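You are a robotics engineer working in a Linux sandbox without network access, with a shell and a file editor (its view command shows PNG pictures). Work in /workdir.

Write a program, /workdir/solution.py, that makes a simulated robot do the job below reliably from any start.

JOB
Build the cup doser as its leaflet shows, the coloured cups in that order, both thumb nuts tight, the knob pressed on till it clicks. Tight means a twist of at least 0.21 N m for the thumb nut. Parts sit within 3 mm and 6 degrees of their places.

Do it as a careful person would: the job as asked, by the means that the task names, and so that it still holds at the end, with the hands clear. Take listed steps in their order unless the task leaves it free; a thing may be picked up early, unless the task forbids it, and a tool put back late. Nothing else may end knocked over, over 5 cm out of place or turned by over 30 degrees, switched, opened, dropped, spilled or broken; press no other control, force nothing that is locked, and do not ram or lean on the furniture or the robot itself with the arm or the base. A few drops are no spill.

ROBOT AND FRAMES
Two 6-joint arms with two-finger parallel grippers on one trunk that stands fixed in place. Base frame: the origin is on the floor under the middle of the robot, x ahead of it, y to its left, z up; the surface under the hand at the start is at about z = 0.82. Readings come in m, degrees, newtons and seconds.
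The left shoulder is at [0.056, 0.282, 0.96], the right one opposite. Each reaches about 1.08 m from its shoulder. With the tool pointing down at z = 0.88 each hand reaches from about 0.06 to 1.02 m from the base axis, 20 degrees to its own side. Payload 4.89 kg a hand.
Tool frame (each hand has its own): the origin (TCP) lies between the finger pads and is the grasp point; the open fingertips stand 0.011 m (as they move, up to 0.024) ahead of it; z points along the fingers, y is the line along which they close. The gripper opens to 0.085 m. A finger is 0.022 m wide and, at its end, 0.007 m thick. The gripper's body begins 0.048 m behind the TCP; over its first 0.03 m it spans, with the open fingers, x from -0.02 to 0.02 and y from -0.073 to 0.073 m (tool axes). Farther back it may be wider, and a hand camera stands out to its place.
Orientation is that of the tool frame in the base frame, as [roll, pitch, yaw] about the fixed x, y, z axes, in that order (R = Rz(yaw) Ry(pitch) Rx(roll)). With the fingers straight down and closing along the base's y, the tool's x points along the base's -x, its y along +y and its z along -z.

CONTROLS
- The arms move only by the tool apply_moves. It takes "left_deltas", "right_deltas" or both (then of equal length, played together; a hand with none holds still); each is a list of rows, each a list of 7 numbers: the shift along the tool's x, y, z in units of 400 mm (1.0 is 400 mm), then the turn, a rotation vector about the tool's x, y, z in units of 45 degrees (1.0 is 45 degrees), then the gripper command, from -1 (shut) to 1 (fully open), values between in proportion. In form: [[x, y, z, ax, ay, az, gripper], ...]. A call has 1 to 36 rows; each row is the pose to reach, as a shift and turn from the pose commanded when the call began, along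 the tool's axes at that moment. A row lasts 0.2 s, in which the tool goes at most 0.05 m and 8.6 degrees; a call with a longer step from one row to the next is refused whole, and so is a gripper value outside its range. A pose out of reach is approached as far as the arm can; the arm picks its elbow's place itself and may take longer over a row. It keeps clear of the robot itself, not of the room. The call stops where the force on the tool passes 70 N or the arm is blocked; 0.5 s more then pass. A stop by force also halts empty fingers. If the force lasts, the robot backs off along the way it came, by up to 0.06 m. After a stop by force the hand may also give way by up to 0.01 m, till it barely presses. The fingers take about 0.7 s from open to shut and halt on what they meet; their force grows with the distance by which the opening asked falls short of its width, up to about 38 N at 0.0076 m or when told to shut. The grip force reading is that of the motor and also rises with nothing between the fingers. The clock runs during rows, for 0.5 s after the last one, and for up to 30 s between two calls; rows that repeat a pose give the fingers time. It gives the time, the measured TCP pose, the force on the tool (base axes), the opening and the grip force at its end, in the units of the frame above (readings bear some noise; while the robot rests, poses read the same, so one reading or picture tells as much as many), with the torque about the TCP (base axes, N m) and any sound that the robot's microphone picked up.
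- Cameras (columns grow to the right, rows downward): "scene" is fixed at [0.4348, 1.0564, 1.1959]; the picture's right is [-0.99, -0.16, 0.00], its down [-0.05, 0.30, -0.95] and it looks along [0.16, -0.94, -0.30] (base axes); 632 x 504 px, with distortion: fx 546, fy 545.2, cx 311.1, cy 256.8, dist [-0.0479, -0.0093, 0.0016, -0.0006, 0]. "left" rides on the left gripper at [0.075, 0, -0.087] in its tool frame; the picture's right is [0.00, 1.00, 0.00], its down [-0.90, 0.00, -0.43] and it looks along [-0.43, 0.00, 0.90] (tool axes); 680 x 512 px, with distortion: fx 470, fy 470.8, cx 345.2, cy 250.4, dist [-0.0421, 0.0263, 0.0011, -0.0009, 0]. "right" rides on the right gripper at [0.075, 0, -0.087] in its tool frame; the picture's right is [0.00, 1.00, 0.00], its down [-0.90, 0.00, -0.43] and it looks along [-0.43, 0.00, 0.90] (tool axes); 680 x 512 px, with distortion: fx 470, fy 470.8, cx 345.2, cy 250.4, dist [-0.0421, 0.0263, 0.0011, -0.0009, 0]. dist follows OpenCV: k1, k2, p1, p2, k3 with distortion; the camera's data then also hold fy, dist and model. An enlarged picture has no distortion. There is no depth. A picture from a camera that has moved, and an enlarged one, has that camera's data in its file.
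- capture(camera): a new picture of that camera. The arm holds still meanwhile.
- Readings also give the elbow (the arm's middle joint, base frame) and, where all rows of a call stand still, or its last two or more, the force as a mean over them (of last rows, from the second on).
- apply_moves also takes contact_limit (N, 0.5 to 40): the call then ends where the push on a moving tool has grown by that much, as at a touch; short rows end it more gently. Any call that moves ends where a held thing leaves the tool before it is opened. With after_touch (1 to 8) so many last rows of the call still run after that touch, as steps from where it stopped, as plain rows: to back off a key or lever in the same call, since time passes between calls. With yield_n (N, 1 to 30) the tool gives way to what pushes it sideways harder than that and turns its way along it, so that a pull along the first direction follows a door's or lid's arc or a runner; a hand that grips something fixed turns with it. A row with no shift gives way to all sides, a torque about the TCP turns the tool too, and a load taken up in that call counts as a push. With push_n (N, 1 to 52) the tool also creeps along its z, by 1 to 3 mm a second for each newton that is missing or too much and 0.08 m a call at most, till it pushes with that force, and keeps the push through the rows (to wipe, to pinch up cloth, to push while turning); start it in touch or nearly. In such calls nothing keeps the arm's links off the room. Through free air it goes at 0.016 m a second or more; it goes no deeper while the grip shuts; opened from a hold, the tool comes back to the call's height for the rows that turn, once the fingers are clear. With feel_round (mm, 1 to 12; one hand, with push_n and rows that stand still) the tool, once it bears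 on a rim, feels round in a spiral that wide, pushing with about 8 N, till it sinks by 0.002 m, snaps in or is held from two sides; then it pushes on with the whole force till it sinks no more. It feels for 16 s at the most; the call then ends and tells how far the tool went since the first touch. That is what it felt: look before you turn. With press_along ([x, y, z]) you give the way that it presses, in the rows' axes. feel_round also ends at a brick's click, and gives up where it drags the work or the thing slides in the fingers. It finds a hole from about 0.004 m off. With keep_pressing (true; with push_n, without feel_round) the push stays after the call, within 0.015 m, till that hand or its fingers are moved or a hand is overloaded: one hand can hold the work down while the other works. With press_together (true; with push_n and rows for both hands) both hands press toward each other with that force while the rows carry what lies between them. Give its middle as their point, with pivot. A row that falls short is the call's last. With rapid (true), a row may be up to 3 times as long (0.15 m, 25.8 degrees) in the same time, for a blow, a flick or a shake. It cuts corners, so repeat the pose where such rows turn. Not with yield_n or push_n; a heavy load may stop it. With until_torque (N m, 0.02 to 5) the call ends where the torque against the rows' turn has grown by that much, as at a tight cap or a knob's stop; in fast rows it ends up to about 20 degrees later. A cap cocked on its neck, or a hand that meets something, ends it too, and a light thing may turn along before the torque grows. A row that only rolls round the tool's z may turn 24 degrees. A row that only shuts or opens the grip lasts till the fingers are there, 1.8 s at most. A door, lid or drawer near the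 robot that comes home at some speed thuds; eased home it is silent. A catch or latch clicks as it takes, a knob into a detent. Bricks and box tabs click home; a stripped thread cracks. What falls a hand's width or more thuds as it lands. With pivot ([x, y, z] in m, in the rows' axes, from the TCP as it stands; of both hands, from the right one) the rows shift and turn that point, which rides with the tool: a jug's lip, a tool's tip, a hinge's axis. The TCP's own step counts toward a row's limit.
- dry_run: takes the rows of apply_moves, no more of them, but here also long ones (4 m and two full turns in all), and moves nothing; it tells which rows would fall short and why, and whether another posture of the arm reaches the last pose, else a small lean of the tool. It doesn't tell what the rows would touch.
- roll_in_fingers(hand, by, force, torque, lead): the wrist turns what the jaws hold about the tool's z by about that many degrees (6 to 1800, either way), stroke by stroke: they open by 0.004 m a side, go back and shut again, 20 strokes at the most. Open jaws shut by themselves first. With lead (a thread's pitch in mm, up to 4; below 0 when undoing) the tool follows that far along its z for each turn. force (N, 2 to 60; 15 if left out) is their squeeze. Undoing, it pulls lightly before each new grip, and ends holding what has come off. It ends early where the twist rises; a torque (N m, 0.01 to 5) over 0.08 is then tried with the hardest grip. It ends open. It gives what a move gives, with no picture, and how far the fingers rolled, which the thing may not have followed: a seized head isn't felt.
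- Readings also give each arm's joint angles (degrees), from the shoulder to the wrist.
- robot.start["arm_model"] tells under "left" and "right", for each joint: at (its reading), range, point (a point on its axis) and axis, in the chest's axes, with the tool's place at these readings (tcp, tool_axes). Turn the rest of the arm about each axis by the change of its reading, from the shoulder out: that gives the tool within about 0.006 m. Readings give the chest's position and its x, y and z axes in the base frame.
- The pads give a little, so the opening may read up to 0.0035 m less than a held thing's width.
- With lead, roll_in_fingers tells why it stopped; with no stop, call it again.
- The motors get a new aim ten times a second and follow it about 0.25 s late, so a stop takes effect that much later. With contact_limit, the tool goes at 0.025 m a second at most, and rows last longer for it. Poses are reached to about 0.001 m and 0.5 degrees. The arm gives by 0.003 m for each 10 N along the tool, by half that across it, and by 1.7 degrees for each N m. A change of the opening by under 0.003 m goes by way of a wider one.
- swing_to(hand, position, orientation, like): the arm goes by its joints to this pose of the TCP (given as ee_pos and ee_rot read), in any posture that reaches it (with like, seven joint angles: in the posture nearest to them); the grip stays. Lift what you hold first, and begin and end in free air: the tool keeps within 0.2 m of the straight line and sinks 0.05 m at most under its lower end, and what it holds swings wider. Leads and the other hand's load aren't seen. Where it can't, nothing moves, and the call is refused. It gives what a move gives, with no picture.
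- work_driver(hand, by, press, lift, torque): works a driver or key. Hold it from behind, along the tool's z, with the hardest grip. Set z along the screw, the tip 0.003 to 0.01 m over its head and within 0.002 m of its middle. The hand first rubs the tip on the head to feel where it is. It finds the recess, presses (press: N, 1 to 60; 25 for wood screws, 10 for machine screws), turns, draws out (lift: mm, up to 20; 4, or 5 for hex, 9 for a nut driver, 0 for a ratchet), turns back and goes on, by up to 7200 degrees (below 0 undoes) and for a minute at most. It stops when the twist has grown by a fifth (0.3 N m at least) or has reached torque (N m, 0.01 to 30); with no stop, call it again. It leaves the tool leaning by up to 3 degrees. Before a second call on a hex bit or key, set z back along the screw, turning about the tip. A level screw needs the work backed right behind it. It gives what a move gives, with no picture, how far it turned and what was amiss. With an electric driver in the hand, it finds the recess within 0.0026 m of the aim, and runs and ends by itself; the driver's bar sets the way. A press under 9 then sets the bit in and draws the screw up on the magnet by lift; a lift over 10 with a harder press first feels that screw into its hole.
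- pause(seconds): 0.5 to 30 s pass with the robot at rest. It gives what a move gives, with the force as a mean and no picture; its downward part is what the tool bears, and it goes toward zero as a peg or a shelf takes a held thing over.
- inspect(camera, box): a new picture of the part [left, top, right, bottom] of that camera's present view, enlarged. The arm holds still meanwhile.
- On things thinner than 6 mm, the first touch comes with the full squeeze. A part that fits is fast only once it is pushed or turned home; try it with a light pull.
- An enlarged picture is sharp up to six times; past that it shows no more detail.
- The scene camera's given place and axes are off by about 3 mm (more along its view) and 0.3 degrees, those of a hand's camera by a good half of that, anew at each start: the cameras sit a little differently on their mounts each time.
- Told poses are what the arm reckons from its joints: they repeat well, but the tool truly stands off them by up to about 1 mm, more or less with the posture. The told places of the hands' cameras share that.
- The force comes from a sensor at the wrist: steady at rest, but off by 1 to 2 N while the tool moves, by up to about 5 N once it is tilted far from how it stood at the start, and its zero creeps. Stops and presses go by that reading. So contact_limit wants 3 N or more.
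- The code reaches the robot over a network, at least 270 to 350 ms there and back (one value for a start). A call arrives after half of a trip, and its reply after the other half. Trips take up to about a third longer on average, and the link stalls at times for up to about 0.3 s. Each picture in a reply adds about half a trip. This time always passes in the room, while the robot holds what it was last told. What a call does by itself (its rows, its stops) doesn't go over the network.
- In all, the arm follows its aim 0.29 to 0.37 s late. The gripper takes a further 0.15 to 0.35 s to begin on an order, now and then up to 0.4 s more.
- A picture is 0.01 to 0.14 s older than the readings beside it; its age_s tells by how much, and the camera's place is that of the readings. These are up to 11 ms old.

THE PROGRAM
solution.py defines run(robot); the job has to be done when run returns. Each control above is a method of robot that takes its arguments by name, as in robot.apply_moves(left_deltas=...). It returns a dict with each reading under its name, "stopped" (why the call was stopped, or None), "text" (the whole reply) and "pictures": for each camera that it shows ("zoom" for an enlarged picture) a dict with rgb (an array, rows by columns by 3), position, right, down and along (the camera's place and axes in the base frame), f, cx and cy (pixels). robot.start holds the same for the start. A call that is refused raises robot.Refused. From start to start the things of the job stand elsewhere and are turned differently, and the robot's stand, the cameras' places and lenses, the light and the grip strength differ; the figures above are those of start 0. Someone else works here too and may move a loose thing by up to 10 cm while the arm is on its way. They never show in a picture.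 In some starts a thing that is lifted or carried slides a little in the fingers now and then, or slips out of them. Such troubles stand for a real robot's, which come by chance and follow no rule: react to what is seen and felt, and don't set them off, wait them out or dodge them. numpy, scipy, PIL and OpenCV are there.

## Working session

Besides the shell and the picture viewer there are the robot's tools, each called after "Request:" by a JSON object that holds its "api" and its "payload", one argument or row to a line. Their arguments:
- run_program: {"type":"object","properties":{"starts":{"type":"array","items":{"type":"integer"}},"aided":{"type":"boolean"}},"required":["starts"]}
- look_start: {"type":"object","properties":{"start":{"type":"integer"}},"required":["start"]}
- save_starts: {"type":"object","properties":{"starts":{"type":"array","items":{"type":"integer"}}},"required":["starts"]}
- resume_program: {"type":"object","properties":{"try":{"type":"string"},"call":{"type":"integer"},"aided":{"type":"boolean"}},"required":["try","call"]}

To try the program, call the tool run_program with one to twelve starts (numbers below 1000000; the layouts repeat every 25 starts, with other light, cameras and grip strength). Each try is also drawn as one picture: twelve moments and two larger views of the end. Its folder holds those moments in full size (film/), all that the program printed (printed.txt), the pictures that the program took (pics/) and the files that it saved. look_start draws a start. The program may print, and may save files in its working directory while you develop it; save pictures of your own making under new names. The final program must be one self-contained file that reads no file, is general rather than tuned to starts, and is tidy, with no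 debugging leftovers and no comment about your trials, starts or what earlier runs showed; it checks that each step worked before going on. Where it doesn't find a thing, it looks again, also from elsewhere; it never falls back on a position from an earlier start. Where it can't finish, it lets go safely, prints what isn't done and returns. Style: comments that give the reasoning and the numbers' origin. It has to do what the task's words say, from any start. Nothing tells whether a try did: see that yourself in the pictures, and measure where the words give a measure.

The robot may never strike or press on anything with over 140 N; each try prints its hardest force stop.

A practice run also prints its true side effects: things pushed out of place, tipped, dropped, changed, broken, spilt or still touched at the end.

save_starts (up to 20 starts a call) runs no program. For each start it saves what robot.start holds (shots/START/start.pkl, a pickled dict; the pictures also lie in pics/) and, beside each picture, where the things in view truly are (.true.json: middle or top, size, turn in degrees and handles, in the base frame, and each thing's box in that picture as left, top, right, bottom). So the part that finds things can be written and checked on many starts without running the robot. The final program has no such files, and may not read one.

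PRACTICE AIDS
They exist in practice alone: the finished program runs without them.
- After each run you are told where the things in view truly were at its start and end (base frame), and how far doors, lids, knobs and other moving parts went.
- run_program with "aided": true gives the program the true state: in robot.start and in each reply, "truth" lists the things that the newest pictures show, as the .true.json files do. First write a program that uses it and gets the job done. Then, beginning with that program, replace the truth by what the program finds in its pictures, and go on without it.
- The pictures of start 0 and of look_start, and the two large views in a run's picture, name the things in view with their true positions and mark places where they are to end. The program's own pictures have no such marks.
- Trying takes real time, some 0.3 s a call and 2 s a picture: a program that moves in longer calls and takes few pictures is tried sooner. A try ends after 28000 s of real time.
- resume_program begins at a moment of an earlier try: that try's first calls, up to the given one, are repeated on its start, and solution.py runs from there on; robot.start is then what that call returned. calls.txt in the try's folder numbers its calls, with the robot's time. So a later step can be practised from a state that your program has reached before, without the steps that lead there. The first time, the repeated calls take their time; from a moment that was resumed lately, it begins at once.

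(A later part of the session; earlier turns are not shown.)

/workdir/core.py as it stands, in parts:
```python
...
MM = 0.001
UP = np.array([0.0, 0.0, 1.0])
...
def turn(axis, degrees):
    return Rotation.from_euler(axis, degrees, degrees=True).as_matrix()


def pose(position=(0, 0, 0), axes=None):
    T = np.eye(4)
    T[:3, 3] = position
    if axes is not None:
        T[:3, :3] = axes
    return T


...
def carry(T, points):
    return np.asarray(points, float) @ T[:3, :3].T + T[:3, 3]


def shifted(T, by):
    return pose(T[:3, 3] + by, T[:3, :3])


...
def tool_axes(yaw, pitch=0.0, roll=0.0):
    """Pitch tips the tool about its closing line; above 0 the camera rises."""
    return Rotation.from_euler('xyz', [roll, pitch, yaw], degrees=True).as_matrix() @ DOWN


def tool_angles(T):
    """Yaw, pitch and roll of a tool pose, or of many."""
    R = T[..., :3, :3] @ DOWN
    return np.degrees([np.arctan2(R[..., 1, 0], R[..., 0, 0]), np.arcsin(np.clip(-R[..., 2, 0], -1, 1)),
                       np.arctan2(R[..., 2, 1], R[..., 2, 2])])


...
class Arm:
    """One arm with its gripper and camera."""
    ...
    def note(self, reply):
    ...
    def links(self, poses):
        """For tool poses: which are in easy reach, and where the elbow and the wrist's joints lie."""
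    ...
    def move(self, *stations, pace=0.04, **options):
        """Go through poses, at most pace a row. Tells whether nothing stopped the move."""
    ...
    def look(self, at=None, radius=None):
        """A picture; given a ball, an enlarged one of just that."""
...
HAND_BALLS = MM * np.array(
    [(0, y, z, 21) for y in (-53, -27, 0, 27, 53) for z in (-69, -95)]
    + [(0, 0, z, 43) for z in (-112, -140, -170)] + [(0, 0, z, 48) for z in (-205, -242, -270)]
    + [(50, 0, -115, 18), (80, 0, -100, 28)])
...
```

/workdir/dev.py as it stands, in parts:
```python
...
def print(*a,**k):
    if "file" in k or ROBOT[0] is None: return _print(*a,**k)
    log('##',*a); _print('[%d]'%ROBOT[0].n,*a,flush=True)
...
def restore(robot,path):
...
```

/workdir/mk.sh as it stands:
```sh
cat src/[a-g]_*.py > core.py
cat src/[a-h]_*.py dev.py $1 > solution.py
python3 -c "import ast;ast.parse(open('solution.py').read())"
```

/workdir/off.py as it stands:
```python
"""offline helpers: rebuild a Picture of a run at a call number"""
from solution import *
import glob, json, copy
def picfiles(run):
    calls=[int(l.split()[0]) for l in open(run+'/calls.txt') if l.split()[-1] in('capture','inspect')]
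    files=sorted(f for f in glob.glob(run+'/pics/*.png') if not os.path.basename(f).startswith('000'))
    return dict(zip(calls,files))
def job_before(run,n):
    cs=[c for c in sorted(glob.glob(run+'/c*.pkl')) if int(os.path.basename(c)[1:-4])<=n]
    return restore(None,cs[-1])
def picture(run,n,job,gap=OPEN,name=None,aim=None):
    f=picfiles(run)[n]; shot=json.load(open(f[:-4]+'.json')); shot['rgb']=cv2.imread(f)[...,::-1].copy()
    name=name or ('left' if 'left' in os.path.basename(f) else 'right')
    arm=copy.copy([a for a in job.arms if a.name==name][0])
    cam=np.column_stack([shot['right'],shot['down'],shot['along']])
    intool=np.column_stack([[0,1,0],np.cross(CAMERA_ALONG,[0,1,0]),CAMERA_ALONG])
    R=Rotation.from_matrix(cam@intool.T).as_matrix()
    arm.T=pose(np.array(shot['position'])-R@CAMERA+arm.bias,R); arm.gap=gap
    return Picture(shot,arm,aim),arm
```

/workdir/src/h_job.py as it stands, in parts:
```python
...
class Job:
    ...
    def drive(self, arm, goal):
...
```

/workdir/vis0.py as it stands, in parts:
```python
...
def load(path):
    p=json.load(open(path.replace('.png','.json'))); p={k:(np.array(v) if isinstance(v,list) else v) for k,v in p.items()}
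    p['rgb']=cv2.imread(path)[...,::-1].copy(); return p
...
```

Request:
{"api": "resume_program", "payload": {
  "try": "019_start90",
  "call": 187,
  "aided": true
}}

```text
start 90: the program ran to its end; ended at 450 s after 3 calls; force stops 0; side effects: none; picture: runs/020_start90/film.png
truly, at the start (base frame, m): brass collar middle [0.632, 0.426, 0.839], turned -61.0 degrees; cup wheel middle [0.746, 0.315, 0.845], turned -90.0 degrees; green dose cup middle [0.615, -0.321, 0.85], turned -33.0 degrees; yellow dose cup middle [0.877, -0.086, 0.84], turned 7.0 degrees; red dose cup middle [0.838, -0.203, 0.84], turned -54.0 degrees; green dose cup middle [0.598, -0.144, 0.85], turned 3.0 degrees; yellow dose cup middle [0.733, -0.375, 0.84], turned -56.0 degrees; red dose cup middle [0.781, -0.223, 0.85], turned 155.0 degrees; blue bridge middle [0.796, 0.09, 0.846], turned -90.0 degrees; feed throat middle [0.712, -0.152, 0.862], turned 133.0 degrees; black spacer middle [0.863, 0.498, 0.846], turned 121.0 degrees; black spacer middle [0.71, 0.545, 0.846], turned -134.0 degrees; thumb nut middle [0.841, -0.063, 0.834], turned -87.0 degrees; thumb nut middle [0.614, -0.265, 0.838], turned -95.0 degrees; spindle knob middle [0.87, 0.416, 0.831], turned -45.0 degrees; doser base middle [0.67, 0.09, 0.875], turned -90.0 degrees
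truly, at the end (base frame, m): brass collar middle [0.671, 0.09, 0.855], turned -73.0 degrees; cup wheel middle [0.67, 0.09, 0.879], turned -90.0 degrees; green dose cup middle [0.615, -0.321, 0.85], turned -33.0 degrees; yellow dose cup middle [0.877, -0.086, 0.84], turned 7.0 degrees; red dose cup middle [0.689, 0.291, 0.85], turned 89.0 degrees; yellow dose cup middle [0.733, -0.375, 0.84], turned -56.0 degrees; red dose cup middle [0.781, -0.223, 0.85], turned 155.0 degrees; blue bridge middle [0.796, 0.09, 0.846], turned -90.0 degrees; feed throat middle [0.712, -0.152, 0.862], turned 133.0 degrees; black spacer middle [0.863, 0.498, 0.846], turned 121.0 degrees; black spacer middle [0.71, 0.545, 0.846], turned -134.0 degrees; thumb nut middle [0.841, -0.063, 0.834], turned -87.0 degrees; spindle knob middle [0.87, 0.416, 0.831], turned -45.0 degrees; doser base middle [0.67, 0.09, 0.875], turned -90.0 degrees; doser kit board middle [0.708, 0.09, 0.835], turned -90.0 degrees; doser leaflet middle [1.002, 0.144, 0.955], turned -90.0 degrees
right_ee_pos [0.6701, 0.2998, 1.0089]
right_ee_rot [177.0, -70.4, -17.1]
right_joint angles [55.0, 74.9, 0.0, 21.0, 131.6, 155.7, -129.4]
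right_elbow [0.29, -0.08, 1.071]
left_ee_pos [0.3798, 0.4998, 1.1803]
left_joint angles [-38.0, -25.5, 0.0, 104.0, 78.5, 90.0, -38.1]
left_elbow [-0.08, 0.3019, 1.343]
right_ft_force [-2.7, 5.3, 2.3]
[187] up every row is in reach
[187] right every row is in reach
[187] park every row is in reach
```

```bash
cd /workdir && cat > m9.py <<'EOF'
def run(robot):
    job=restore(robot,'/workdir/runs/019_start90/c187.pkl'); L,R=job.arms; R.note(robot.start); L.note(robot.start)
    def say(t,a): print(t,a.T[:3,3].round(3),tool_angles(a.T).round(),a.reply[a.name+'_joint angles'],a.reply[a.name+'_elbow'],a.reply['clock'],str(a.reply['stopped'])[:90])
    L.move(pose([0.28,0.64,1.2],tool_axes(0))); say('left away',L)
    R.move(shifted(R.T,0.03*UP),pace=0.01); say('up',R)
    if not R.reply['stopped']:
        job.drive(R,pose([0.28,-0.64,1.2],tool_axes(0))); say('park',R)
    p=robot.capture(camera='scene'); cv2.imwrite('sc.png',p['pictures']['scene']['rgb'][...,::-1])
    for a in (L,R):
        a.note(p); a.move(pose([0.28,a.side*0.64,1.2],tool_axes(a.side*90))); cv2.imwrite(a.name+'.png',a.look().rgb[...,::-1]); say('turned',a)
EOF
sh mk.sh m9.py
```

```text
(no output)
```

Request:
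{"api": "resume_program", "payload": {
  "try": "019_start90",
  "call": 187,
  "aided": true
}}

```text
start 90: the program crashed; ended at 455 s after 3 calls; force stops 0; side effects: none; picture: runs/021_start90/film.png
truly, at the start (base frame, m): brass collar middle [0.632, 0.426, 0.839], turned -61.0 degrees; cup wheel middle [0.746, 0.315, 0.845], turned -90.0 degrees; green dose cup middle [0.615, -0.321, 0.85], turned -33.0 degrees; yellow dose cup middle [0.877, -0.086, 0.84], turned 7.0 degrees; red dose cup middle [0.838, -0.203, 0.84], turned -54.0 degrees; green dose cup middle [0.598, -0.144, 0.85], turned 3.0 degrees; yellow dose cup middle [0.733, -0.375, 0.84], turned -56.0 degrees; red dose cup middle [0.781, -0.223, 0.85], turned 155.0 degrees; blue bridge middle [0.796, 0.09, 0.846], turned -90.0 degrees; feed throat middle [0.712, -0.152, 0.862], turned 133.0 degrees; black spacer middle [0.863, 0.498, 0.846], turned 121.0 degrees; black spacer middle [0.71, 0.545, 0.846], turned -134.0 degrees; thumb nut middle [0.841, -0.063, 0.834], turned -87.0 degrees; thumb nut middle [0.614, -0.265, 0.838], turned -95.0 degrees; spindle knob middle [0.87, 0.416, 0.831], turned -45.0 degrees; doser base middle [0.67, 0.09, 0.875], turned -90.0 degrees
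truly, at the end (base frame, m): cup wheel middle [0.67, 0.09, 0.879], turned -90.0 degrees; yellow dose cup middle [0.877, -0.086, 0.84], turned 7.0 degrees; red dose cup middle [0.689, 0.291, 0.85], turned 89.0 degrees; blue bridge middle [0.796, 0.09, 0.846], turned -90.0 degrees; black spacer middle [0.863, 0.498, 0.846], turned 121.0 degrees; black spacer middle [0.71, 0.545, 0.846], turned -134.0 degrees; thumb nut middle [0.841, -0.063, 0.834], turned -87.0 degrees; spindle knob middle [0.87, 0.416, 0.831], turned -45.0 degrees; doser base middle [0.67, 0.09, 0.875], turned -90.0 degrees; doser kit board middle [0.708, 0.09, 0.835], turned -90.0 degrees; doser leaflet middle [1.002, 0.144, 0.955], turned -90.0 degrees; red cap middle [0.661, 0.679, 0.83], turned -90.0 degrees; leaflet block middle [1.003, 0.144, 0.801], turned -90.0 degrees
[188] left away [0.28 0.64 1.2 ] [-0. -0.  0.] [-70.6, -27.6, 0.0, 102.0, 74.5, 89.9, -70.7] [0.0009, 0.232, 1.337] 451.1 None
[189] up [0.672 0.299 1.041] [163.  70.   3.] [54.9, 74.0, 0.0, 18.3, 128.2, 155.7, -129.4] [0.2892, -0.0819, 1.0769] 453.5 None
Traceback (most recent call last):
  File "solution.py", line 1965, in run
    job.drive(R,pose([0.28,-0.64,1.2],tool_axes(0))); say('park',R)
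    ~~~~~~~~~^^^^^^^^^^^^^^^^^^^^^^^^^^^^^^^^^^^^^^^
  File "solution.py", line 1351, in drive
    raise Mishap('the %s hand was stopped: %s' % (arm.name, arm.reply['stopped']))
<run_path>.Mishap: the right hand was stopped: stopped in row 1 (right hand): the arm was blocked (arm near the robot's body); the commanded pose is now the measured one
```

```bash
cd /workdir && cat > m9.py <<'EOF'
def run(robot):
    job=restore(robot,'/workdir/runs/019_start90/c187.pkl'); L,R=job.arms; R.note(robot.start); L.note(robot.start)
    R.robot=L.robot=robot
    def say(t,a): print(t,a.T[:3,3].round(3),tool_angles(a.T).round(),a.reply[a.name+'_joint angles'],np.round(a.reply[a.name+'_elbow'],2),str(a.reply['stopped'])[11:75])
    L.move(pose([0.28,0.64,1.2],tool_axes(0)))
    def swing(deg): return pose(R.shoulder,turn('z',deg))@pose(-R.shoulder)@R.T
    R.move(swing(-10),pace=0.02); say('swing back',R)
    R.move(shifted(R.T,[-0.05,-0.04,0.05]),pace=0.02); say('in',R)
    R.move(R.T@pose(axes=turn('z',0)),pace=0.02)
    for i in range(4):
        ok=R.move(swing(5),pace=0.01); say('swing on',R)
        if not ok: break
    R.move(swing(-25),pace=0.02); say('swing back',R)
    R.move(shifted(R.T,[-0.05,-0.03,0.08]),pace=0.02); say('in',R)
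    y,p,r=tool_angles(R.T)
    for i in range(3):
        w=carry(R.T,[0,0,-R.hand]); A=tool_axes(y-4*(i+1),p,r)
        ok=R.move(pose(w+R.hand*A[:,2],A),pace=0.01); say('yaw',R)
        if not ok: break
EOF
sh mk.sh m9.py
```

```text
(no output)
```

Request:
{"api": "resume_program", "payload": {
  "try": "019_start90",
  "call": 187,
  "aided": true
}}

```text
start 90: the program ran to its end; ended at 482 s after 13 calls; force stops 0; side effects: none; picture: runs/022_start90/film.png
truly, at the start (base frame, m): brass collar middle [0.632, 0.426, 0.839], turned -61.0 degrees; cup wheel middle [0.746, 0.315, 0.845], turned -90.0 degrees; green dose cup middle [0.615, -0.321, 0.85], turned -33.0 degrees; yellow dose cup middle [0.877, -0.086, 0.84], turned 7.0 degrees; red dose cup middle [0.838, -0.203, 0.84], turned -54.0 degrees; green dose cup middle [0.598, -0.144, 0.85], turned 3.0 degrees; yellow dose cup middle [0.733, -0.375, 0.84], turned -56.0 degrees; red dose cup middle [0.781, -0.223, 0.85], turned 155.0 degrees; blue bridge middle [0.796, 0.09, 0.846], turned -90.0 degrees; feed throat middle [0.712, -0.152, 0.862], turned 133.0 degrees; black spacer middle [0.863, 0.498, 0.846], turned 121.0 degrees; black spacer middle [0.71, 0.545, 0.846], turned -134.0 degrees; thumb nut middle [0.841, -0.063, 0.834], turned -87.0 degrees; thumb nut middle [0.614, -0.265, 0.838], turned -95.0 degrees; spindle knob middle [0.87, 0.416, 0.831], turned -45.0 degrees; doser base middle [0.67, 0.09, 0.875], turned -90.0 degrees
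truly, at the end (base frame, m): cup wheel middle [0.67, 0.09, 0.879], turned -90.0 degrees; yellow dose cup middle [0.877, -0.086, 0.84], turned 7.0 degrees; red dose cup middle [0.689, 0.291, 0.85], turned 89.0 degrees; red dose cup middle [0.781, -0.223, 0.85], turned 155.0 degrees; blue bridge middle [0.796, 0.09, 0.846], turned -90.0 degrees; feed throat middle [0.712, -0.152, 0.862], turned 133.0 degrees; black spacer middle [0.863, 0.498, 0.846], turned 121.0 degrees; black spacer middle [0.71, 0.545, 0.846], turned -134.0 degrees; thumb nut middle [0.841, -0.063, 0.834], turned -87.0 degrees; spindle knob middle [0.87, 0.416, 0.831], turned -45.0 degrees; doser leaflet middle [1.002, 0.144, 0.955], turned -90.0 degrees; doser kit board middle [0.708, 0.09, 0.835], turned -90.0 degrees; doser base middle [0.67, 0.09, 0.875], turned -90.0 degrees; leaflet block middle [1.003, 0.144, 0.801], turned -90.0 degrees
[187] swing back [0.788 0.182 1.011] [153.  70.   3.] [44.9, 74.6, 0.0, 21.6, 132.5, 155.5, -130.0] [ 0.35 -0.13  1.07] 
[187] in [0.781 0.176 1.019] [153.  71.   3.] [45.0, 71.5, 0.0, 26.8, 134.4, 155.6, -129.6] [ 0.34 -0.13  1.09] row 3 (right hand): the arm was blocked (arm near the robot's bo
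[187] swing on [0.726 0.237 1.018] [158.  70.   3.] [50.0, 71.5, 0.0, 27.0, 134.7, 155.6, -129.8] [ 0.31 -0.11  1.1 ] 
[187] swing on [0.666 0.293 1.017] [163.  71.   3.] [55.1, 71.6, 0.0, 26.9, 134.5, 155.7, -129.6] [ 0.29 -0.09  1.09] 
[187] swing on [0.601 0.343 1.018] [168.  71.   3.] [60.0, 71.6, 0.0, 27.0, 134.9, 155.7, -130.0] [ 0.26 -0.07  1.09] 
[187] swing on [0.575 0.359 1.018] [170.  71.   3.] [61.9, 71.3, 0.0, 27.5, 135.1, 155.7, -130.0] [ 0.24 -0.06  1.1 ] 
[187] swing back [0.857 0.068 1.018] [145.  70.   3.] [36.9, 71.1, 0.0, 27.8, 135.1, 155.5, -129.9] [ 0.38 -0.17  1.1 ] 
[187] in [0.807 0.039 1.097] [145.  70.   3.] [37.3, 55.2, 0.0, 47.2, 137.9, 155.7, -129.1] [ 0.33 -0.2   1.2 ] 
[187] yaw [0.807 0.038 1.097] [145.  70.   3.] [37.3, 55.1, 0.0, 47.6, 138.2, 155.7, -129.2] [ 0.33 -0.2   1.2 ] 
[187] yaw [0.807 0.038 1.097] [145.  70.   3.] [37.3, 55.1, 0.0, 47.6, 138.1, 155.7, -129.2] [ 0.33 -0.2   1.2 ] 
[187] yaw [0.807 0.038 1.097] [145.  70.   3.] [37.3, 55.1, 0.0, 47.6, 138.1, 155.7, -129.2] [ 0.33 -0.2   1.2 ]
```

```bash
cd /workdir && cat > t6.py <<'EOF'
from off import *
import pickle
s=pickle.load(open(glob.glob('shots/*/start.pkl')[0],'rb'))
m=s['arm_model']['right']; print('range',m['range'],'at',m['at'])
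for p,a in zip(m['point'],m['axis']): print(np.round(p,3),np.round(a,2))
print(m['tcp'],m['tool_axes'])
job=restore(None,'runs/019_start90/c187.pkl'); R=job.arms[1]
easy,elbow,outer,knuckle,wrist=[x[0] for x in Arm.links(R,R.T[None])]
print(easy,elbow.round(3),outer.round(3),knuckle.round(3),wrist.round(3))
def seg(p,a,b):
    t=np.clip((p-a)@(b-a)/((b-a)@(b-a)),0,1); return np.linalg.norm(p-a-t*(b-a))
for ball in HAND_BALLS:
    p=carry(R.T,ball[:3]); print((ball/MM).round(),'wrist1 %.0f forearm %.0f'%((seg(p,outer,knuckle)-ball[3])/MM,(seg(p,outer,elbow)-ball[3])/MM))
EOF
python3 t6.py; grep -h 'near the robot\|was blocked' runs/0*/log.txt | cut -d'(' -f3 | cut -d')' -f1 | sort | uniq -c; grep -l 'was blocked' runs/0*/log.txt
```

```text
range [[-170.0, 170.0], [-95.0, 112.0], [0.0, 0.0], [2.0, 164.0], [-66.0, 273.0], [-170.0, 170.0], [-175.0, 175.0]] at [9.63, -0.13, 0.0, 88.77, 88.67, 89.99, 9.65]
[ 0.06 -0.42  0.  ] [0. 0. 1.]
[ 0.037 -0.284  0.   ] [-0.17  0.99  0.  ]
[ 0.037 -0.284  0.   ] [0. 0. 0.]
[ 0.058 -0.413  0.425] [-0.17  0.99  0.  ]
[ 0.444 -0.348  0.434] [ 0.17 -0.99  0.  ]
[ 0.423 -0.222  0.434] [-0.99 -0.17 -0.  ]
[ 0.522 -0.206  0.334] [ 0.  0. -1.]
[0.5217, -0.2057, 0.1923] [[-1.0, 0.0003, -0.0005], [0.0003, 1.0, 0.0003], [0.0005, 0.0003, -1.0]]
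True [ 0.296 -0.084  1.069] [0.521 0.235 1.034] [0.412 0.312 1.034] [0.458 0.378 1.092]
[  0. -53. -69.  21.] wrist1 153 forearm 153
[  0. -53. -95.  21.] wrist1 147 forearm 148
[  0. -27. -69.  21.] wrist1 129 forearm 129
[  0. -27. -95.  21.] wrist1 122 forearm 122
[  0.   0. -69.  21.] wrist1 104 forearm 104
[  0.   0. -95.  21.] wrist1 96 forearm 96
[  0.  27. -69.  21.] wrist1 81 forearm 81
[  0.  27. -95.  21.] wrist1 70 forearm 70
[  0.  53. -69.  21.] wrist1 60 forearm 60
[  0.  53. -95.  21.] wrist1 47 forearm 47
[   0.    0. -112.   43.] wrist1 70 forearm 72
[   0.    0. -140.   43.] wrist1 65 forearm 73
[   0.    0. -170.   43.] wrist1 61 forearm 82
[   0.    0. -205.   48.] wrist1 53 forearm 94
[   0.    0. -242.   48.] wrist1 52 forearm 119
[   0.    0. -270.   48.] wrist1 56 forearm 140
[  50.    0. -115.   18.] wrist1 115 forearm 115
[  80.    0. -100.   28.] wrist1 124 forearm 124
      1 arm near the robot's bo
     23 arm near the robot's body
      1 forearm on something outside
runs/019_start90/log.txt
runs/021_start90/log.txt
runs/022_start90/log.txt
```

```bash
cd /workdir && wc -l src/* && cat mk.sh && cat src/a_head.py src/d_arm.py
```

```text
  105 src/a_head.py
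  216 src/b_shapes.py
  260 src/c_vision.py
  158 src/d_arm.py
   94 src/e_bench.py
  203 src/f_find.py
  234 src/g_plan.py
  629 src/h_job.py
   15 src/i_run.py
 1914 total
cat src/[a-g]_*.py > core.py
cat src/[a-h]_*.py dev.py $1 > solution.py
python3 -c "import ast;ast.parse(open('solution.py').read())"
"""Build the cup doser as its leaflet shows.

The hand cameras find everything by laying the known outlines of the parts over
their pictures. Each part is stood up if need be, gripped, measured again in the
fingers, lowered onto its place by feel and checked by eye before the next one.

Lengths are in metres and angles in degrees, but the shapes are written in
millimetres. A pose is a 4 x 4 matrix.
"""
import functools
import itertools

import cv2
import numpy as np
from scipy.spatial.transform import Rotation

MM = 0.001
UP = np.array([0.0, 0.0, 1.0])
DOWN = np.diag([-1.0, 1.0, -1.0])  # tool axes: fingers down, camera on the robot's side


class Trouble(Exception):
    """A step cannot be finished."""


class Mishap(Trouble):
    """Something went wrong that another attempt may put right."""


# ---------------------------------------------------------------- geometry

def unit(v):
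    return v / np.maximum(np.linalg.norm(v, axis=-1, keepdims=True), 1e-12)


def turn(axis, degrees):
    return Rotation.from_euler(axis, degrees, degrees=True).as_matrix()


def pose(position=(0, 0, 0), axes=None):
    T = np.eye(4)
    T[:3, 3] = position
    if axes is not None:
        T[:3, :3] = axes
    return T


def inverse(T):
    return pose(-T[:3, :3].T @ T[:3, 3], T[:3, :3].T)


def carry(T, points):
    return np.asarray(points, float) @ T[:3, :3].T + T[:3, 3]


def shifted(T, by):
    return pose(T[:3, 3] + by, T[:3, :3])


def nudged(T, step, about):
    """T, shifted by step[:3] and turned by the rotation vector step[3:] about a point."""
    R = Rotation.from_rotvec(step[3:]).as_matrix()
    return pose(R @ (T[:3, 3] - about) + about + step[:3], R @ T[:3, :3])


def tool_axes(yaw, pitch=0.0, roll=0.0):
    """Pitch tips the tool about its closing line; above 0 the camera rises."""
    return Rotation.from_euler('xyz', [roll, pitch, yaw], degrees=True).as_matrix() @ DOWN


def tool_angles(T):
    """Yaw, pitch and roll of a tool pose, or of many."""
    R = T[..., :3, :3] @ DOWN
    return np.degrees([np.arctan2(R[..., 1, 0], R[..., 0, 0]), np.arcsin(np.clip(-R[..., 2, 0], -1, 1)),
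                       np.arctan2(R[..., 2, 1], R[..., 2, 2])])


def heading(T):
    return np.degrees(np.arctan2(T[1, 0], T[0, 0]))


def lean(T):
    """Angle between a part's axis and the vertical."""
    return np.degrees(np.arccos(np.clip(T[2, 2], -1, 1)))


def wrapped(angle, period=360.0):
    return (angle + period / 2) % period - period / 2


def apart(a, b):
    """Level distance between two points."""
    return float(np.hypot(a[0] - b[0], a[1] - b[1]))


def ring(radius, count):
    angles = np.arange(count) * 2 * np.pi / count
    return radius * np.column_stack([np.cos(angles), np.sin(angles), 0 * angles])


def outside(beyond):
    """Signed distance from a body, given how far a point lies beyond each pair of its faces."""
    return np.linalg.norm(np.maximum(beyond, 0), axis=-1) + np.minimum(beyond.max(axis=-1), 0)


# ---------------------------------------------------------------- arms

OPEN = 0.085
CAMERA = np.array([0.075, 0, -0.087])      # in the tool's axes
CAMERA_ALONG = np.array([-0.431, 0, 0.902])


class Arm:
    """One arm with its gripper and camera."""

    def __init__(self, robot, name):
        self.robot, self.name = robot, name
        self.side = 1 if name == 'left' else -1
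        self.mount = np.eye(4)  # the camera's true pose in its told one
        self.white = np.ones(3)  # its colour cast
        self.bias = np.zeros(3)  # added to the told places, so that both arms agree on the base's
        self.opening = OPEN  # as ordered
        self.load, self.grasp = None, None  # the part in the hand, and its pose in the tool's axes
        self.heard = ''  # the sounds picked up during its calls
        self.lens = robot.start['pictures'][name]
        self.note(robot.start)
        # Link lengths, from the points that the robot's model gives on the joints' axes.
        model = robot.start['arm_model'][name]
        point, across = np.array(model['point']), np.array(model['axis'][1])
        self.shoulder = point[0] + robot.start['chest position']
        self.offset = (point[6] - point[0]) @ across
        self.upper, self.fore = (np.linalg.norm(np.cross(point[j] - point[i], across)) for i, j in ((1, 3), (3, 4)))
        self.wrist = abs((point[6] - point[5]) @ model['axis'][5])
        self.hand = (model['tcp'] - point[5]) @ np.array(model['tool_axes'][2])
        self.hand_limit = model['range'][6][1]

    def note(self, reply):
        self.reply = reply
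        self.T = pose(reply[self.name + '_ee_pos'] + self.bias, turn('xyz', reply[self.name + '_ee_rot']))
        self.gap = min(reply[self.name + '_finger_gap'], OPEN)
        self.force = np.array(reply[self.name + '_ft_force'])
        self.twist = reply[self.name + '_ft_torque'][2]
        self.last_joint = reply[self.name + '_joint angles'][-1]
        if self.load:
            self.load.T = self.T @ self.grasp
        return reply

    def call(self, control, **arguments):
        try:
            reply = getattr(self.robot, control)(**arguments)
        except self.robot.Refused as refusal:
            raise Mishap('%s was refused: %s' % (control, refusal))
        self.heard += str(reply.get('heard') or '')
        return reply

    def links(self, poses):
        """For tool poses: which are in easy reach, and where the elbow and the wrist's joints lie."""
        along = poses[:, :3, 2]
        wrist = poses[:, :3, 3] - self.hand * along
        out = wrist - self.shoulder
        level = np.maximum(np.hypot(out[:, 0], out[:, 1]), 0.2)
        swing = np.arctan2(out[:, 1], out[:, 0]) - np.arcsin(self.offset / level)
        ahead = np.column_stack([np.cos(swing), np.sin(swing), 0 * swing])
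        across = np.cross(UP, ahead)
        link = np.cross(along, across)
        knuckle = wrist - self.wrist * unit(link)
        span = knuckle - self.offset * across - self.shoulder
        length = np.linalg.norm(span, axis=1, keepdims=True)
        foot = (length ** 2 + self.upper ** 2 - self.fore ** 2) / (2 * length)
        rise = np.sqrt(np.maximum(self.upper ** 2 - foot ** 2, 0))
        elbow = self.shoulder + foot * unit(span) + rise * np.cross(unit(span), across)
        # The last joint reads 0 with the camera on the side of the wrist's link. It has to get
        # to its angle without passing its limit as the yaw goes there from 0.
        roll = np.degrees(np.arctan2(np.sum(np.cross(poses[:, :3, 0], unit(link)) * along, axis=1),
                                     -np.sum(poses[:, :3, 0] * unit(link), axis=1)))
        plain = np.degrees(swing - np.arctan2(-poses[:, 0, 1], poses[:, 1, 1]))
        roll = plain + wrapped(roll - plain)
        easy = ((length[:, 0] < self.upper + self.fore - 0.008) & (length[:, 0] > 0.25)
                & (np.linalg.norm(link, axis=1) > 0.38) & (np.abs(roll) < self.hand_limit - 8))
        return easy, elbow, knuckle - self.offset * across, knuckle, wrist

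    def reaches(self, *poses):
        return bool(self.links(np.array(poses))[0].all())

    def row(self, T, origin):
        step = inverse(origin) @ T
        spin = Rotation.from_matrix(step[:3, :3]).as_rotvec(degrees=True)
        return [*(step[:3, 3] / 0.4).tolist(), *(spin / 45).tolist(), 2 * float(self.opening) / OPEN - 1]

    def play(self, rows, **options):
        reply = self.note(self.call('apply_moves', **{self.name + '_deltas': rows}, **options))
        if self.load and ('left the tool' in str(reply['stopped']) or self.gap < 8 * MM):
            part, self.load = self.load, None
            part.lose()
            raise Mishap('the %s slipped out of the fingers' % part.shape.name)
        return reply

    def move(self, *stations, pace=0.04, **options):
        """Go through poses, at most pace a row. Tells whether nothing stopped the move."""
        path = way_through([self.T, *stations], pace)
        path += [path[-1]] * (1 if options else 2)  # the arm follows 0.3 s late
        origin = self.T
        while path:
            # A call takes 36 rows, and a rotation vector must stay under half a turn.
            count = next((i for i, T in enumerate(path[:36]) if np.trace(origin[:3, :3].T @ T[:3, :3]) < -0.7), 36)
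            if self.play([self.row(T, origin) for T in path[:count]], **options)['stopped']:
                return False
            origin, path = path[:count][-1], path[count:]
        return True

    def grip(self, opening):
        """Order an opening and wait for the fingers."""
        self.opening = min(opening, OPEN)
        return self.play([self.row(self.T, self.T)] * 3)

    def screw(self, degrees, lead):
        """Roll what stands between the fingers clockwise. Tells whether the twist rose."""
        before = self.last_joint
        # Up to 0.08 N m the robot keeps to its light grip.
        reply = self.note(self.call('roll_in_fingers', hand=self.name, by=degrees, torque=0.08, lead=lead))
        log('roll', reply['fingers rolled'], reply['stopped'], self.force, self.last_joint)
        # The wrist ends wound up, maybe by more than half a turn, so its joint tells the way back.
        self.opening, back = self.gap, self.last_joint - before
        self.play([self.row(self.T @ pose(axes=turn('z', angle)), self.T)
                   for angle in np.linspace(0, back, int(abs(back) / 8) + 2)[1:]])
        return bool(reply['stopped'])

    def look(self, at=None, radius=None):
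        """A picture; given a ball, an enlarged one of just that."""
        if at is None:
            return Picture(self.call('capture', camera=self.name)['pictures'][self.name], self)
        lens = self.lens
        rows, columns = lens['rgb'].shape[:2]
        p = carry(inverse(self.T), at) - CAMERA
        depth = max(p @ CAMERA_ALONG, 0.03)
        middle = np.array([p[1], p @ np.cross(CAMERA_ALONG, [0, 1, 0])]) * lens['f'] / depth
        size = np.array([columns, rows])
        half = size / 2 * np.clip(2 * radius * lens['f'] / depth / rows, 0.2, 1)
        middle = np.clip(middle + [lens['cx'], lens['cy']], half, size - half)
        box = np.concatenate([middle - half, middle + half]).round().astype(int).tolist()
        return Picture(self.call('inspect', camera=self.name, box=box)['pictures']['zoom'], self, at)


def way_through(stations, pace):
    """Poses, one a row, that start and end gently. The yaw never passes through 180 degrees."""
    states = np.array([[*T[:3, 3], *tool_angles(T)] for T in stations])
    steps = np.diff(states, axis=0)
    # A row may turn by 8.6 degrees.
    rows = np.maximum(np.linalg.norm(steps[:, :3], axis=1) / pace, np.abs(steps[:, 3:]).sum(axis=1) / 7.5)
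    marks = np.concatenate([[0], np.cumsum(rows + 1e-6)])
    speeds = np.ones(int(marks[-1]) + 2)
    speeds[[0, -1]] = 0.5
    times = np.cumsum(speeds) / speeds.sum() * marks[-1]
    path = np.column_stack([np.interp(times, marks, column) for column in states.T])
    return [pose(state[:3], tool_axes(*state[3:])) for state in path]


def viewpoint(target, distance, yaw, pitch):
    """The tool pose from which the camera looks straight at a target."""
    axes = tool_axes(yaw, pitch)
    return pose(target - axes @ (CAMERA + distance * CAMERA_ALONG), axes)
```

```bash
cd /workdir && cat src/g_plan.py
```

```text
# ---------------------------------------------------------------- planning

PAD_HALF, PAD_LENGTH = 11 * MM, 35 * MM
PITCHES = (-36, 72)  # beyond these the camera or the wrist meets the bench
LEAST_ROOM = 1.6 * MM  # what the pictures and the arm may be off by together
RELEASE = 8 * MM  # by how much the fingers open to let go


class Hold:
    """One way to hold a part: the tool's pose in the part's axes, and the width between the pads."""

    def __init__(self, tool, width, tilt, cost):
        self.tool, self.width, self.tilt, self.cost = tool, width, tilt, cost


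@functools.lru_cache(None)
def holds(kind):
    """All good ways to hold a part, but for turns about its axis. Tilt is the tool's angle to that axis."""
    if kind is BRIDGE:  # across its middle
        width = np.ptp(kind.blocks[0][0])
        return [Hold(pose(UP * (fingertip(width) - depth), tool_axes(90)), width, 0, -100 * depth)
                for depth in (4 * MM, -2.5 * MM)]
    side = kind.turned[0][1]
    heights = np.arange(0.25 * MM, kind.height, 0.5 * MM)
    radii = np.interp(heights, side[:, 1], side[:, 0])
    found = []
    for tilt, z, depth in itertools.product(
            range(-180, 180, 10), np.arange(kind.height - 3 * MM, 2 * MM, -2.5 * MM), (3 * MM, 5 * MM, 8 * MM)):
        axes = tool_axes(0, tilt)
        along, across = (heights - z) * axes[2, 2] - depth, (heights - z) * axes[2, 0]
        between = (along < 0) & (along > -PAD_LENGTH) & (np.abs(across) < PAD_HALF)
        width = 2 * radii[between].max()
        touched = heights[between & (2 * radii > width - 0.3 * MM)]
        if width > 0.06 or np.ptp(touched) < 6 * MM or (depth != 5 * MM and abs(axes[2, 2]) > 0.8):
            continue
        tool = pose(z * UP - (fingertip(width) - depth) * axes[:, 2], axes)
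        # Nothing but the pads may touch the part.
        fingers = kind.distance(carry(tool, finger_points(width + 6 * MM))).min()
        hand = (kind.distance(carry(tool, HAND_BALLS[:, :3])) - HAND_BALLS[:, 3]).min()
        if min(fingers, hand) > 2.4 * MM:
            # A long line of touch keeps the part from swivelling; near the pad's end it may slip out.
            shallow = np.interp(-along[np.isin(heights, touched)].min(), [3 * MM, 7 * MM, 14 * MM], [2, 0.5, 0])
            found.append(Hold(tool, width, tilt, np.interp(np.ptp(touched), [6 * MM, 16 * MM], [1, 0]) + shallow))
    return found


def spins(kind):
    return np.array([pose(axes=turn('z', angle)) for angle in range(0, 360, 180 if kind is BRIDGE else 10)])


def awkwardness(arm, poses):
    """A cost for each tool pose; infinite where it is out of reach or leans too far."""
    yaw, pitch, roll = tool_angles(poses)
    cost = np.abs(yaw) / 300 + np.abs(pitch) / 80 + np.abs(roll) / 25
    allowed = (pitch > PITCHES[0]) & (pitch < PITCHES[1]) & (np.abs(roll) < 26) & (np.abs(yaw) < 172)
    return np.where(allowed & arm.links(poses)[0], cost, np.inf)


def way_in(poses):
    """For tool poses, the steepest way along which the open fingers slide past a part."""
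    closing = poses[..., :3, 1]
    return unit(UP - closing * closing[..., 2:])


def tightness(bench, arm, part, poses, width, opening):
    """A cost for each tool pose by the room there and on the way down to it; infinite if there is too little."""
    room = np.full(len(poses), FAR)
    for rise in (0, 0.012, 0.026, 0.05):
        left = room > LEAST_ROOM
        stations = poses[left].copy()
        stations[:, :3, 3] += rise * way_in(stations)
        # The hand and the arm are less well known than the fingers, so they need more room.
        least = np.minimum(room[left], bench.arm_room(arm, stations, part) - 3 * MM)
        for gap in (opening, width)[:1 if rise else 2]:
            fits = least > LEAST_ROOM
            least[fits] = np.minimum(least[fits], bench.finger_room(stations[fits], gap, part))
        room[left] = least
    return np.interp(room, [LEAST_ROOM, 4 * MM, 8 * MM, 20 * MM], [2.5, 0.9, 0.25, 0], np.inf)


def best_pose(bench, arm, part, poses, costs, width, play):
    """Of many tool poses the cheapest that has room, as cost, index and opening."""
    costs, best = costs + awkwardness(arm, poses), (np.inf, None, None)
    order = np.argsort(costs)
    for start in range(0, len(order), 72):
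        batch = order[start:start + 72]
        batch = batch[costs[batch] < best[0]]
        for extra, penalty in play:
            batch = batch[costs[batch] + penalty < best[0]]
            if len(batch):
                opening = min(width + extra, OPEN)
                total = costs[batch] + penalty + tightness(bench, arm, part, poses[batch], width, opening)
                best = min(best, (total.min(), batch[total.argmin()], opening), key=lambda item: item[0])
    return best


class Plan:
    """Which arm takes a part how, and the part's and the tool's poses where it is to go."""

    def __init__(self, cost, arm, hold, opening, start, take, put):
        self.cost, self.arm, self.hold, self.opening = cost, arm, hold, opening
        self.start, self.take = start, take  # the start may have a two-ended part the other way up
        self.goal, self.put = put @ inverse(take) @ start, put


def plan_carry(bench, arms, part, goals, tilts=(-180, 180)):
    """The best plan to bring a part to one of some (cost, pose) goals, or None. Arms come with costs too."""
    kind, best = part.shape, None
    ends = [part.T]
    if kind.two_ended:
        ends.append(part.T @ pose(kind.height * UP, turn('x', 180)))
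    goal_costs, goal_poses = (np.array(column) for column in zip(*goals))
    turns = np.array([pose(axes=turn('z', angle)) for angle in range(0, 360, kind.period or 10)])
    options = []
    for (arm_cost, arm), T, hold in itertools.product(arms, ends, holds(kind)):
        if tilts[0] <= hold.tilt <= tilts[1]:
            # Turn a leaning part's holds so that one of them closes level.
            level = pose(axes=turn('z', np.degrees(np.arctan2(T[2, 1], T[2, 0])))) if not kind.period else np.eye(4)
            grips = level @ spins(kind) @ hold.tool
            least = awkwardness(arm, T @ grips).min()
            if least < np.inf:
                puts = (goal_poses[:, None] @ turns @ hold.tool).reshape(-1, 4, 4)
                least += 0 if kind.period else (awkwardness(arm, puts) + np.repeat(goal_costs, len(turns))).min()
            shunned = sum(failed is arm and abs(tilt - hold.tilt) < 15 for failed, tilt in part.failures)
            options.append((arm_cost + hold.cost + abs(hold.tilt) / 100 + 0.7 * shunned, least, arm, T, hold, grips))
    for cost, least, arm, T, hold, grips in sorted(options, key=lambda option: option[0] + option[1]):
        if not cost + least < (best.cost - 0.3 if best else np.inf):
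            break
        # The turn in the hand matters only for a part that is not round.
        for group in (grips[:, None] if kind.period else [grips]):
            take_cost, index, opening = best_pose(
                bench, arm, part, T @ group, 0, hold.width, ((18 * MM, 0), (11 * MM, 0.5), (7 * MM, 1.5)))
            if cost + take_cost >= (best.cost if best else np.inf):
                continue
            puts = (goal_poses[:, None] @ turns @ (group[index] if kind.period else hold.tool)).reshape(-1, 4, 4)
            swing = np.abs(wrapped(np.degrees(np.arctan2(puts[:, 1, 1], puts[:, 0, 1])
                                              - np.arctan2(*(T @ group[index])[1::-1, 1])))) / 600
            put_cost, chosen, _ = best_pose(
                bench, arm, part, puts, np.repeat(goal_costs, len(turns)) + swing, hold.width, ((RELEASE, 0),))
            if cost + take_cost + put_cost < (best.cost if best else np.inf):
                best = Plan(cost + take_cost + put_cost, arm, hold, opening, T, T @ group[index], puts[chosen])
    return best


def free_spots(bench, part, towards, shunned=None):
    """Level places with room for a part and the fingers, as (cost, point on the ground)."""
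    spots = np.array([bench.at(x, side * y) for x in range(-30, 131, 16) for y in range(170, 480, 16)
                      for side in (-1, 1)])
    heights = bench.height(spots[:, None] + ring(part.shape.size + 12 * MM, 12), part)
    spots[:, 2] = heights.max(axis=1)
    level = (np.ptp(heights, axis=1) == 0) & (spots[:, 2] < bench.at(0, 0, BOARD_Z + 1)[2])
    room = bench.room(spots + 8 * MM * UP, part, part.shape.size, ground=False)
    costs = np.where(level & (room > 12 * MM), 40 * (FAR - room), np.inf)
    costs += 4 * np.linalg.norm(spots - towards, axis=1) + 3 * np.abs(spots[:, 0] - bench.at(20, 0)[0])
    if shunned is not None:
        costs[np.linalg.norm(spots - shunned, axis=1) < 0.15] = np.inf
    found = []
    while len(found) < 5 and np.isfinite(costs.min()):
        found.append((costs.min(), spots[costs.argmin()]))
        costs[np.linalg.norm(spots - found[-1][1], axis=1) < 0.06] = np.inf
    return found


def resting_on(kind, spot, axes):
    """The pose of a part, so turned, whose middle is over a spot and which touches the ground there."""
    return pose(spot - axes @ kind.middle - ((kind.hull - kind.middle) @ axes.T)[:, 2].min() * UP, axes)


def plan_regrasp(bench, arms, part, towards, shunned=None):
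    """A plan to set a part down better: upright, else lying so that it can be stood up, else only with more room."""
    kind, spots = part.shape, free_spots(bench, part, towards, shunned)
    # To stand a lying part up, the hand leans to its upper end; there is most room towards the robot.
    ways = [[(0, np.eye(3))],
            [(abs(yaw - 180) / 90, turn('z', yaw) @ turn('y', kind.lying)) for yaw in range(90, 271, 30)],
            [(0, turn('y', 180))]]
    for way in ways[:0 if not spots else 1 if kind.period else 3]:
        plan = plan_carry(bench, arms, part, [
            (cost + more, resting_on(kind, spot, axes)) for cost, spot in spots for more, axes in way])
        if plan:
            return plan
    return None


def plan_put(bench, arm, goals):
    """Of some (cost, pose) goals for the held part, the best one that has room as it is held. Or None."""
    kind = arm.load.shape
    turns = [pose(axes=turn('z', angle)) for angle in range(0, 360, kind.period or 10)]
    costs, poses = (np.array(column) for column in zip(*[(cost, T @ spin) for cost, T in goals for spin in turns]))
    index = best_pose(bench, arm, arm.load, poses @ inverse(arm.grasp), costs, arm.gap, ((RELEASE, 0),))[1]
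    return None if index is None else poses[index]


def plan_set_aside(bench, arm):
    """The pose in which to set the held part down: upright if that can be done, at worst as it was."""
    kind = arm.load.shape
    goals = [(cost + (angle > 0) * 5, resting_on(kind, spot, turn('z', yaw) @ turn('y', angle)))
             for cost, spot in free_spots(bench, arm.load, arm.load.middle)
             for angle in ([0] if kind.period else [0, kind.lying]) for yaw in range(0, 360, 30 if angle else 360)]
    goal = plan_put(bench, arm, goals) if goals else None
    return arm.load.taken_from if goal is None else goal


def plan_route(bench, arm, goal):
    """Poses for the tool to go through to a goal, or None."""
    start, load = arm.T, arm.load
    points = np.vstack([finger_points(arm.gap), finger_points(max(arm.gap, arm.opening))])
    if load:
        points = np.vstack([points, carry(arm.grasp, load.shape.skin)])

    def room(stations):
        path = np.array([start] + way_through([start, *stations], 0.015))
        leaving, arriving = (np.linalg.norm(path[:, :3, 3] - T[:3, 3], axis=1) < 0.032 for T in (start, goal))
        rooms = np.minimum(bench.arm_room(arm, path, load, leaving), bench.room(placed(path, points), load).min(axis=1))
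        # Near its ends a way cannot have more room than they have.
        rooms[(leaving & (rooms > rooms[0] - MM)) | (arriving & (rooms > max(rooms[-1] - MM, 0)))] = FAR
        return rooms.min()

    def over(T, height, pull, share):
        yaw, pitch, roll = tool_angles(T)
        by = pull * unit((arm.shoulder - T[:3, 3]) * [1, 1, 0]) + max(height - T[2, 3], 0) * UP
        return pose(T[:3, 3] + by, tool_axes(yaw, share * pitch, share * roll))

    routes = [[goal]]
    for share, pull, height in itertools.product((1, 0), (0, 0.06, 0.14), (0.09, 0.12, 0.16, 0.21, 0.28)):
        height += bench.base.T[2, 3]
        routes.append([over(start, min(height, start[2, 3] + 0.03), 0, 1), over(start, height, pull, share),
                       over(goal, height, pull, share), over(goal, min(height, goal[2, 3] + 0.03), 0, 1), goal])
    rated = []
    for route in routes:
        rated.append((room(route), route))
        if rated[-1][0] > 0.02:
            break
    least, route = max(rated, key=lambda item: item[0])
    return route if least > LEAST_ROOM else None
```

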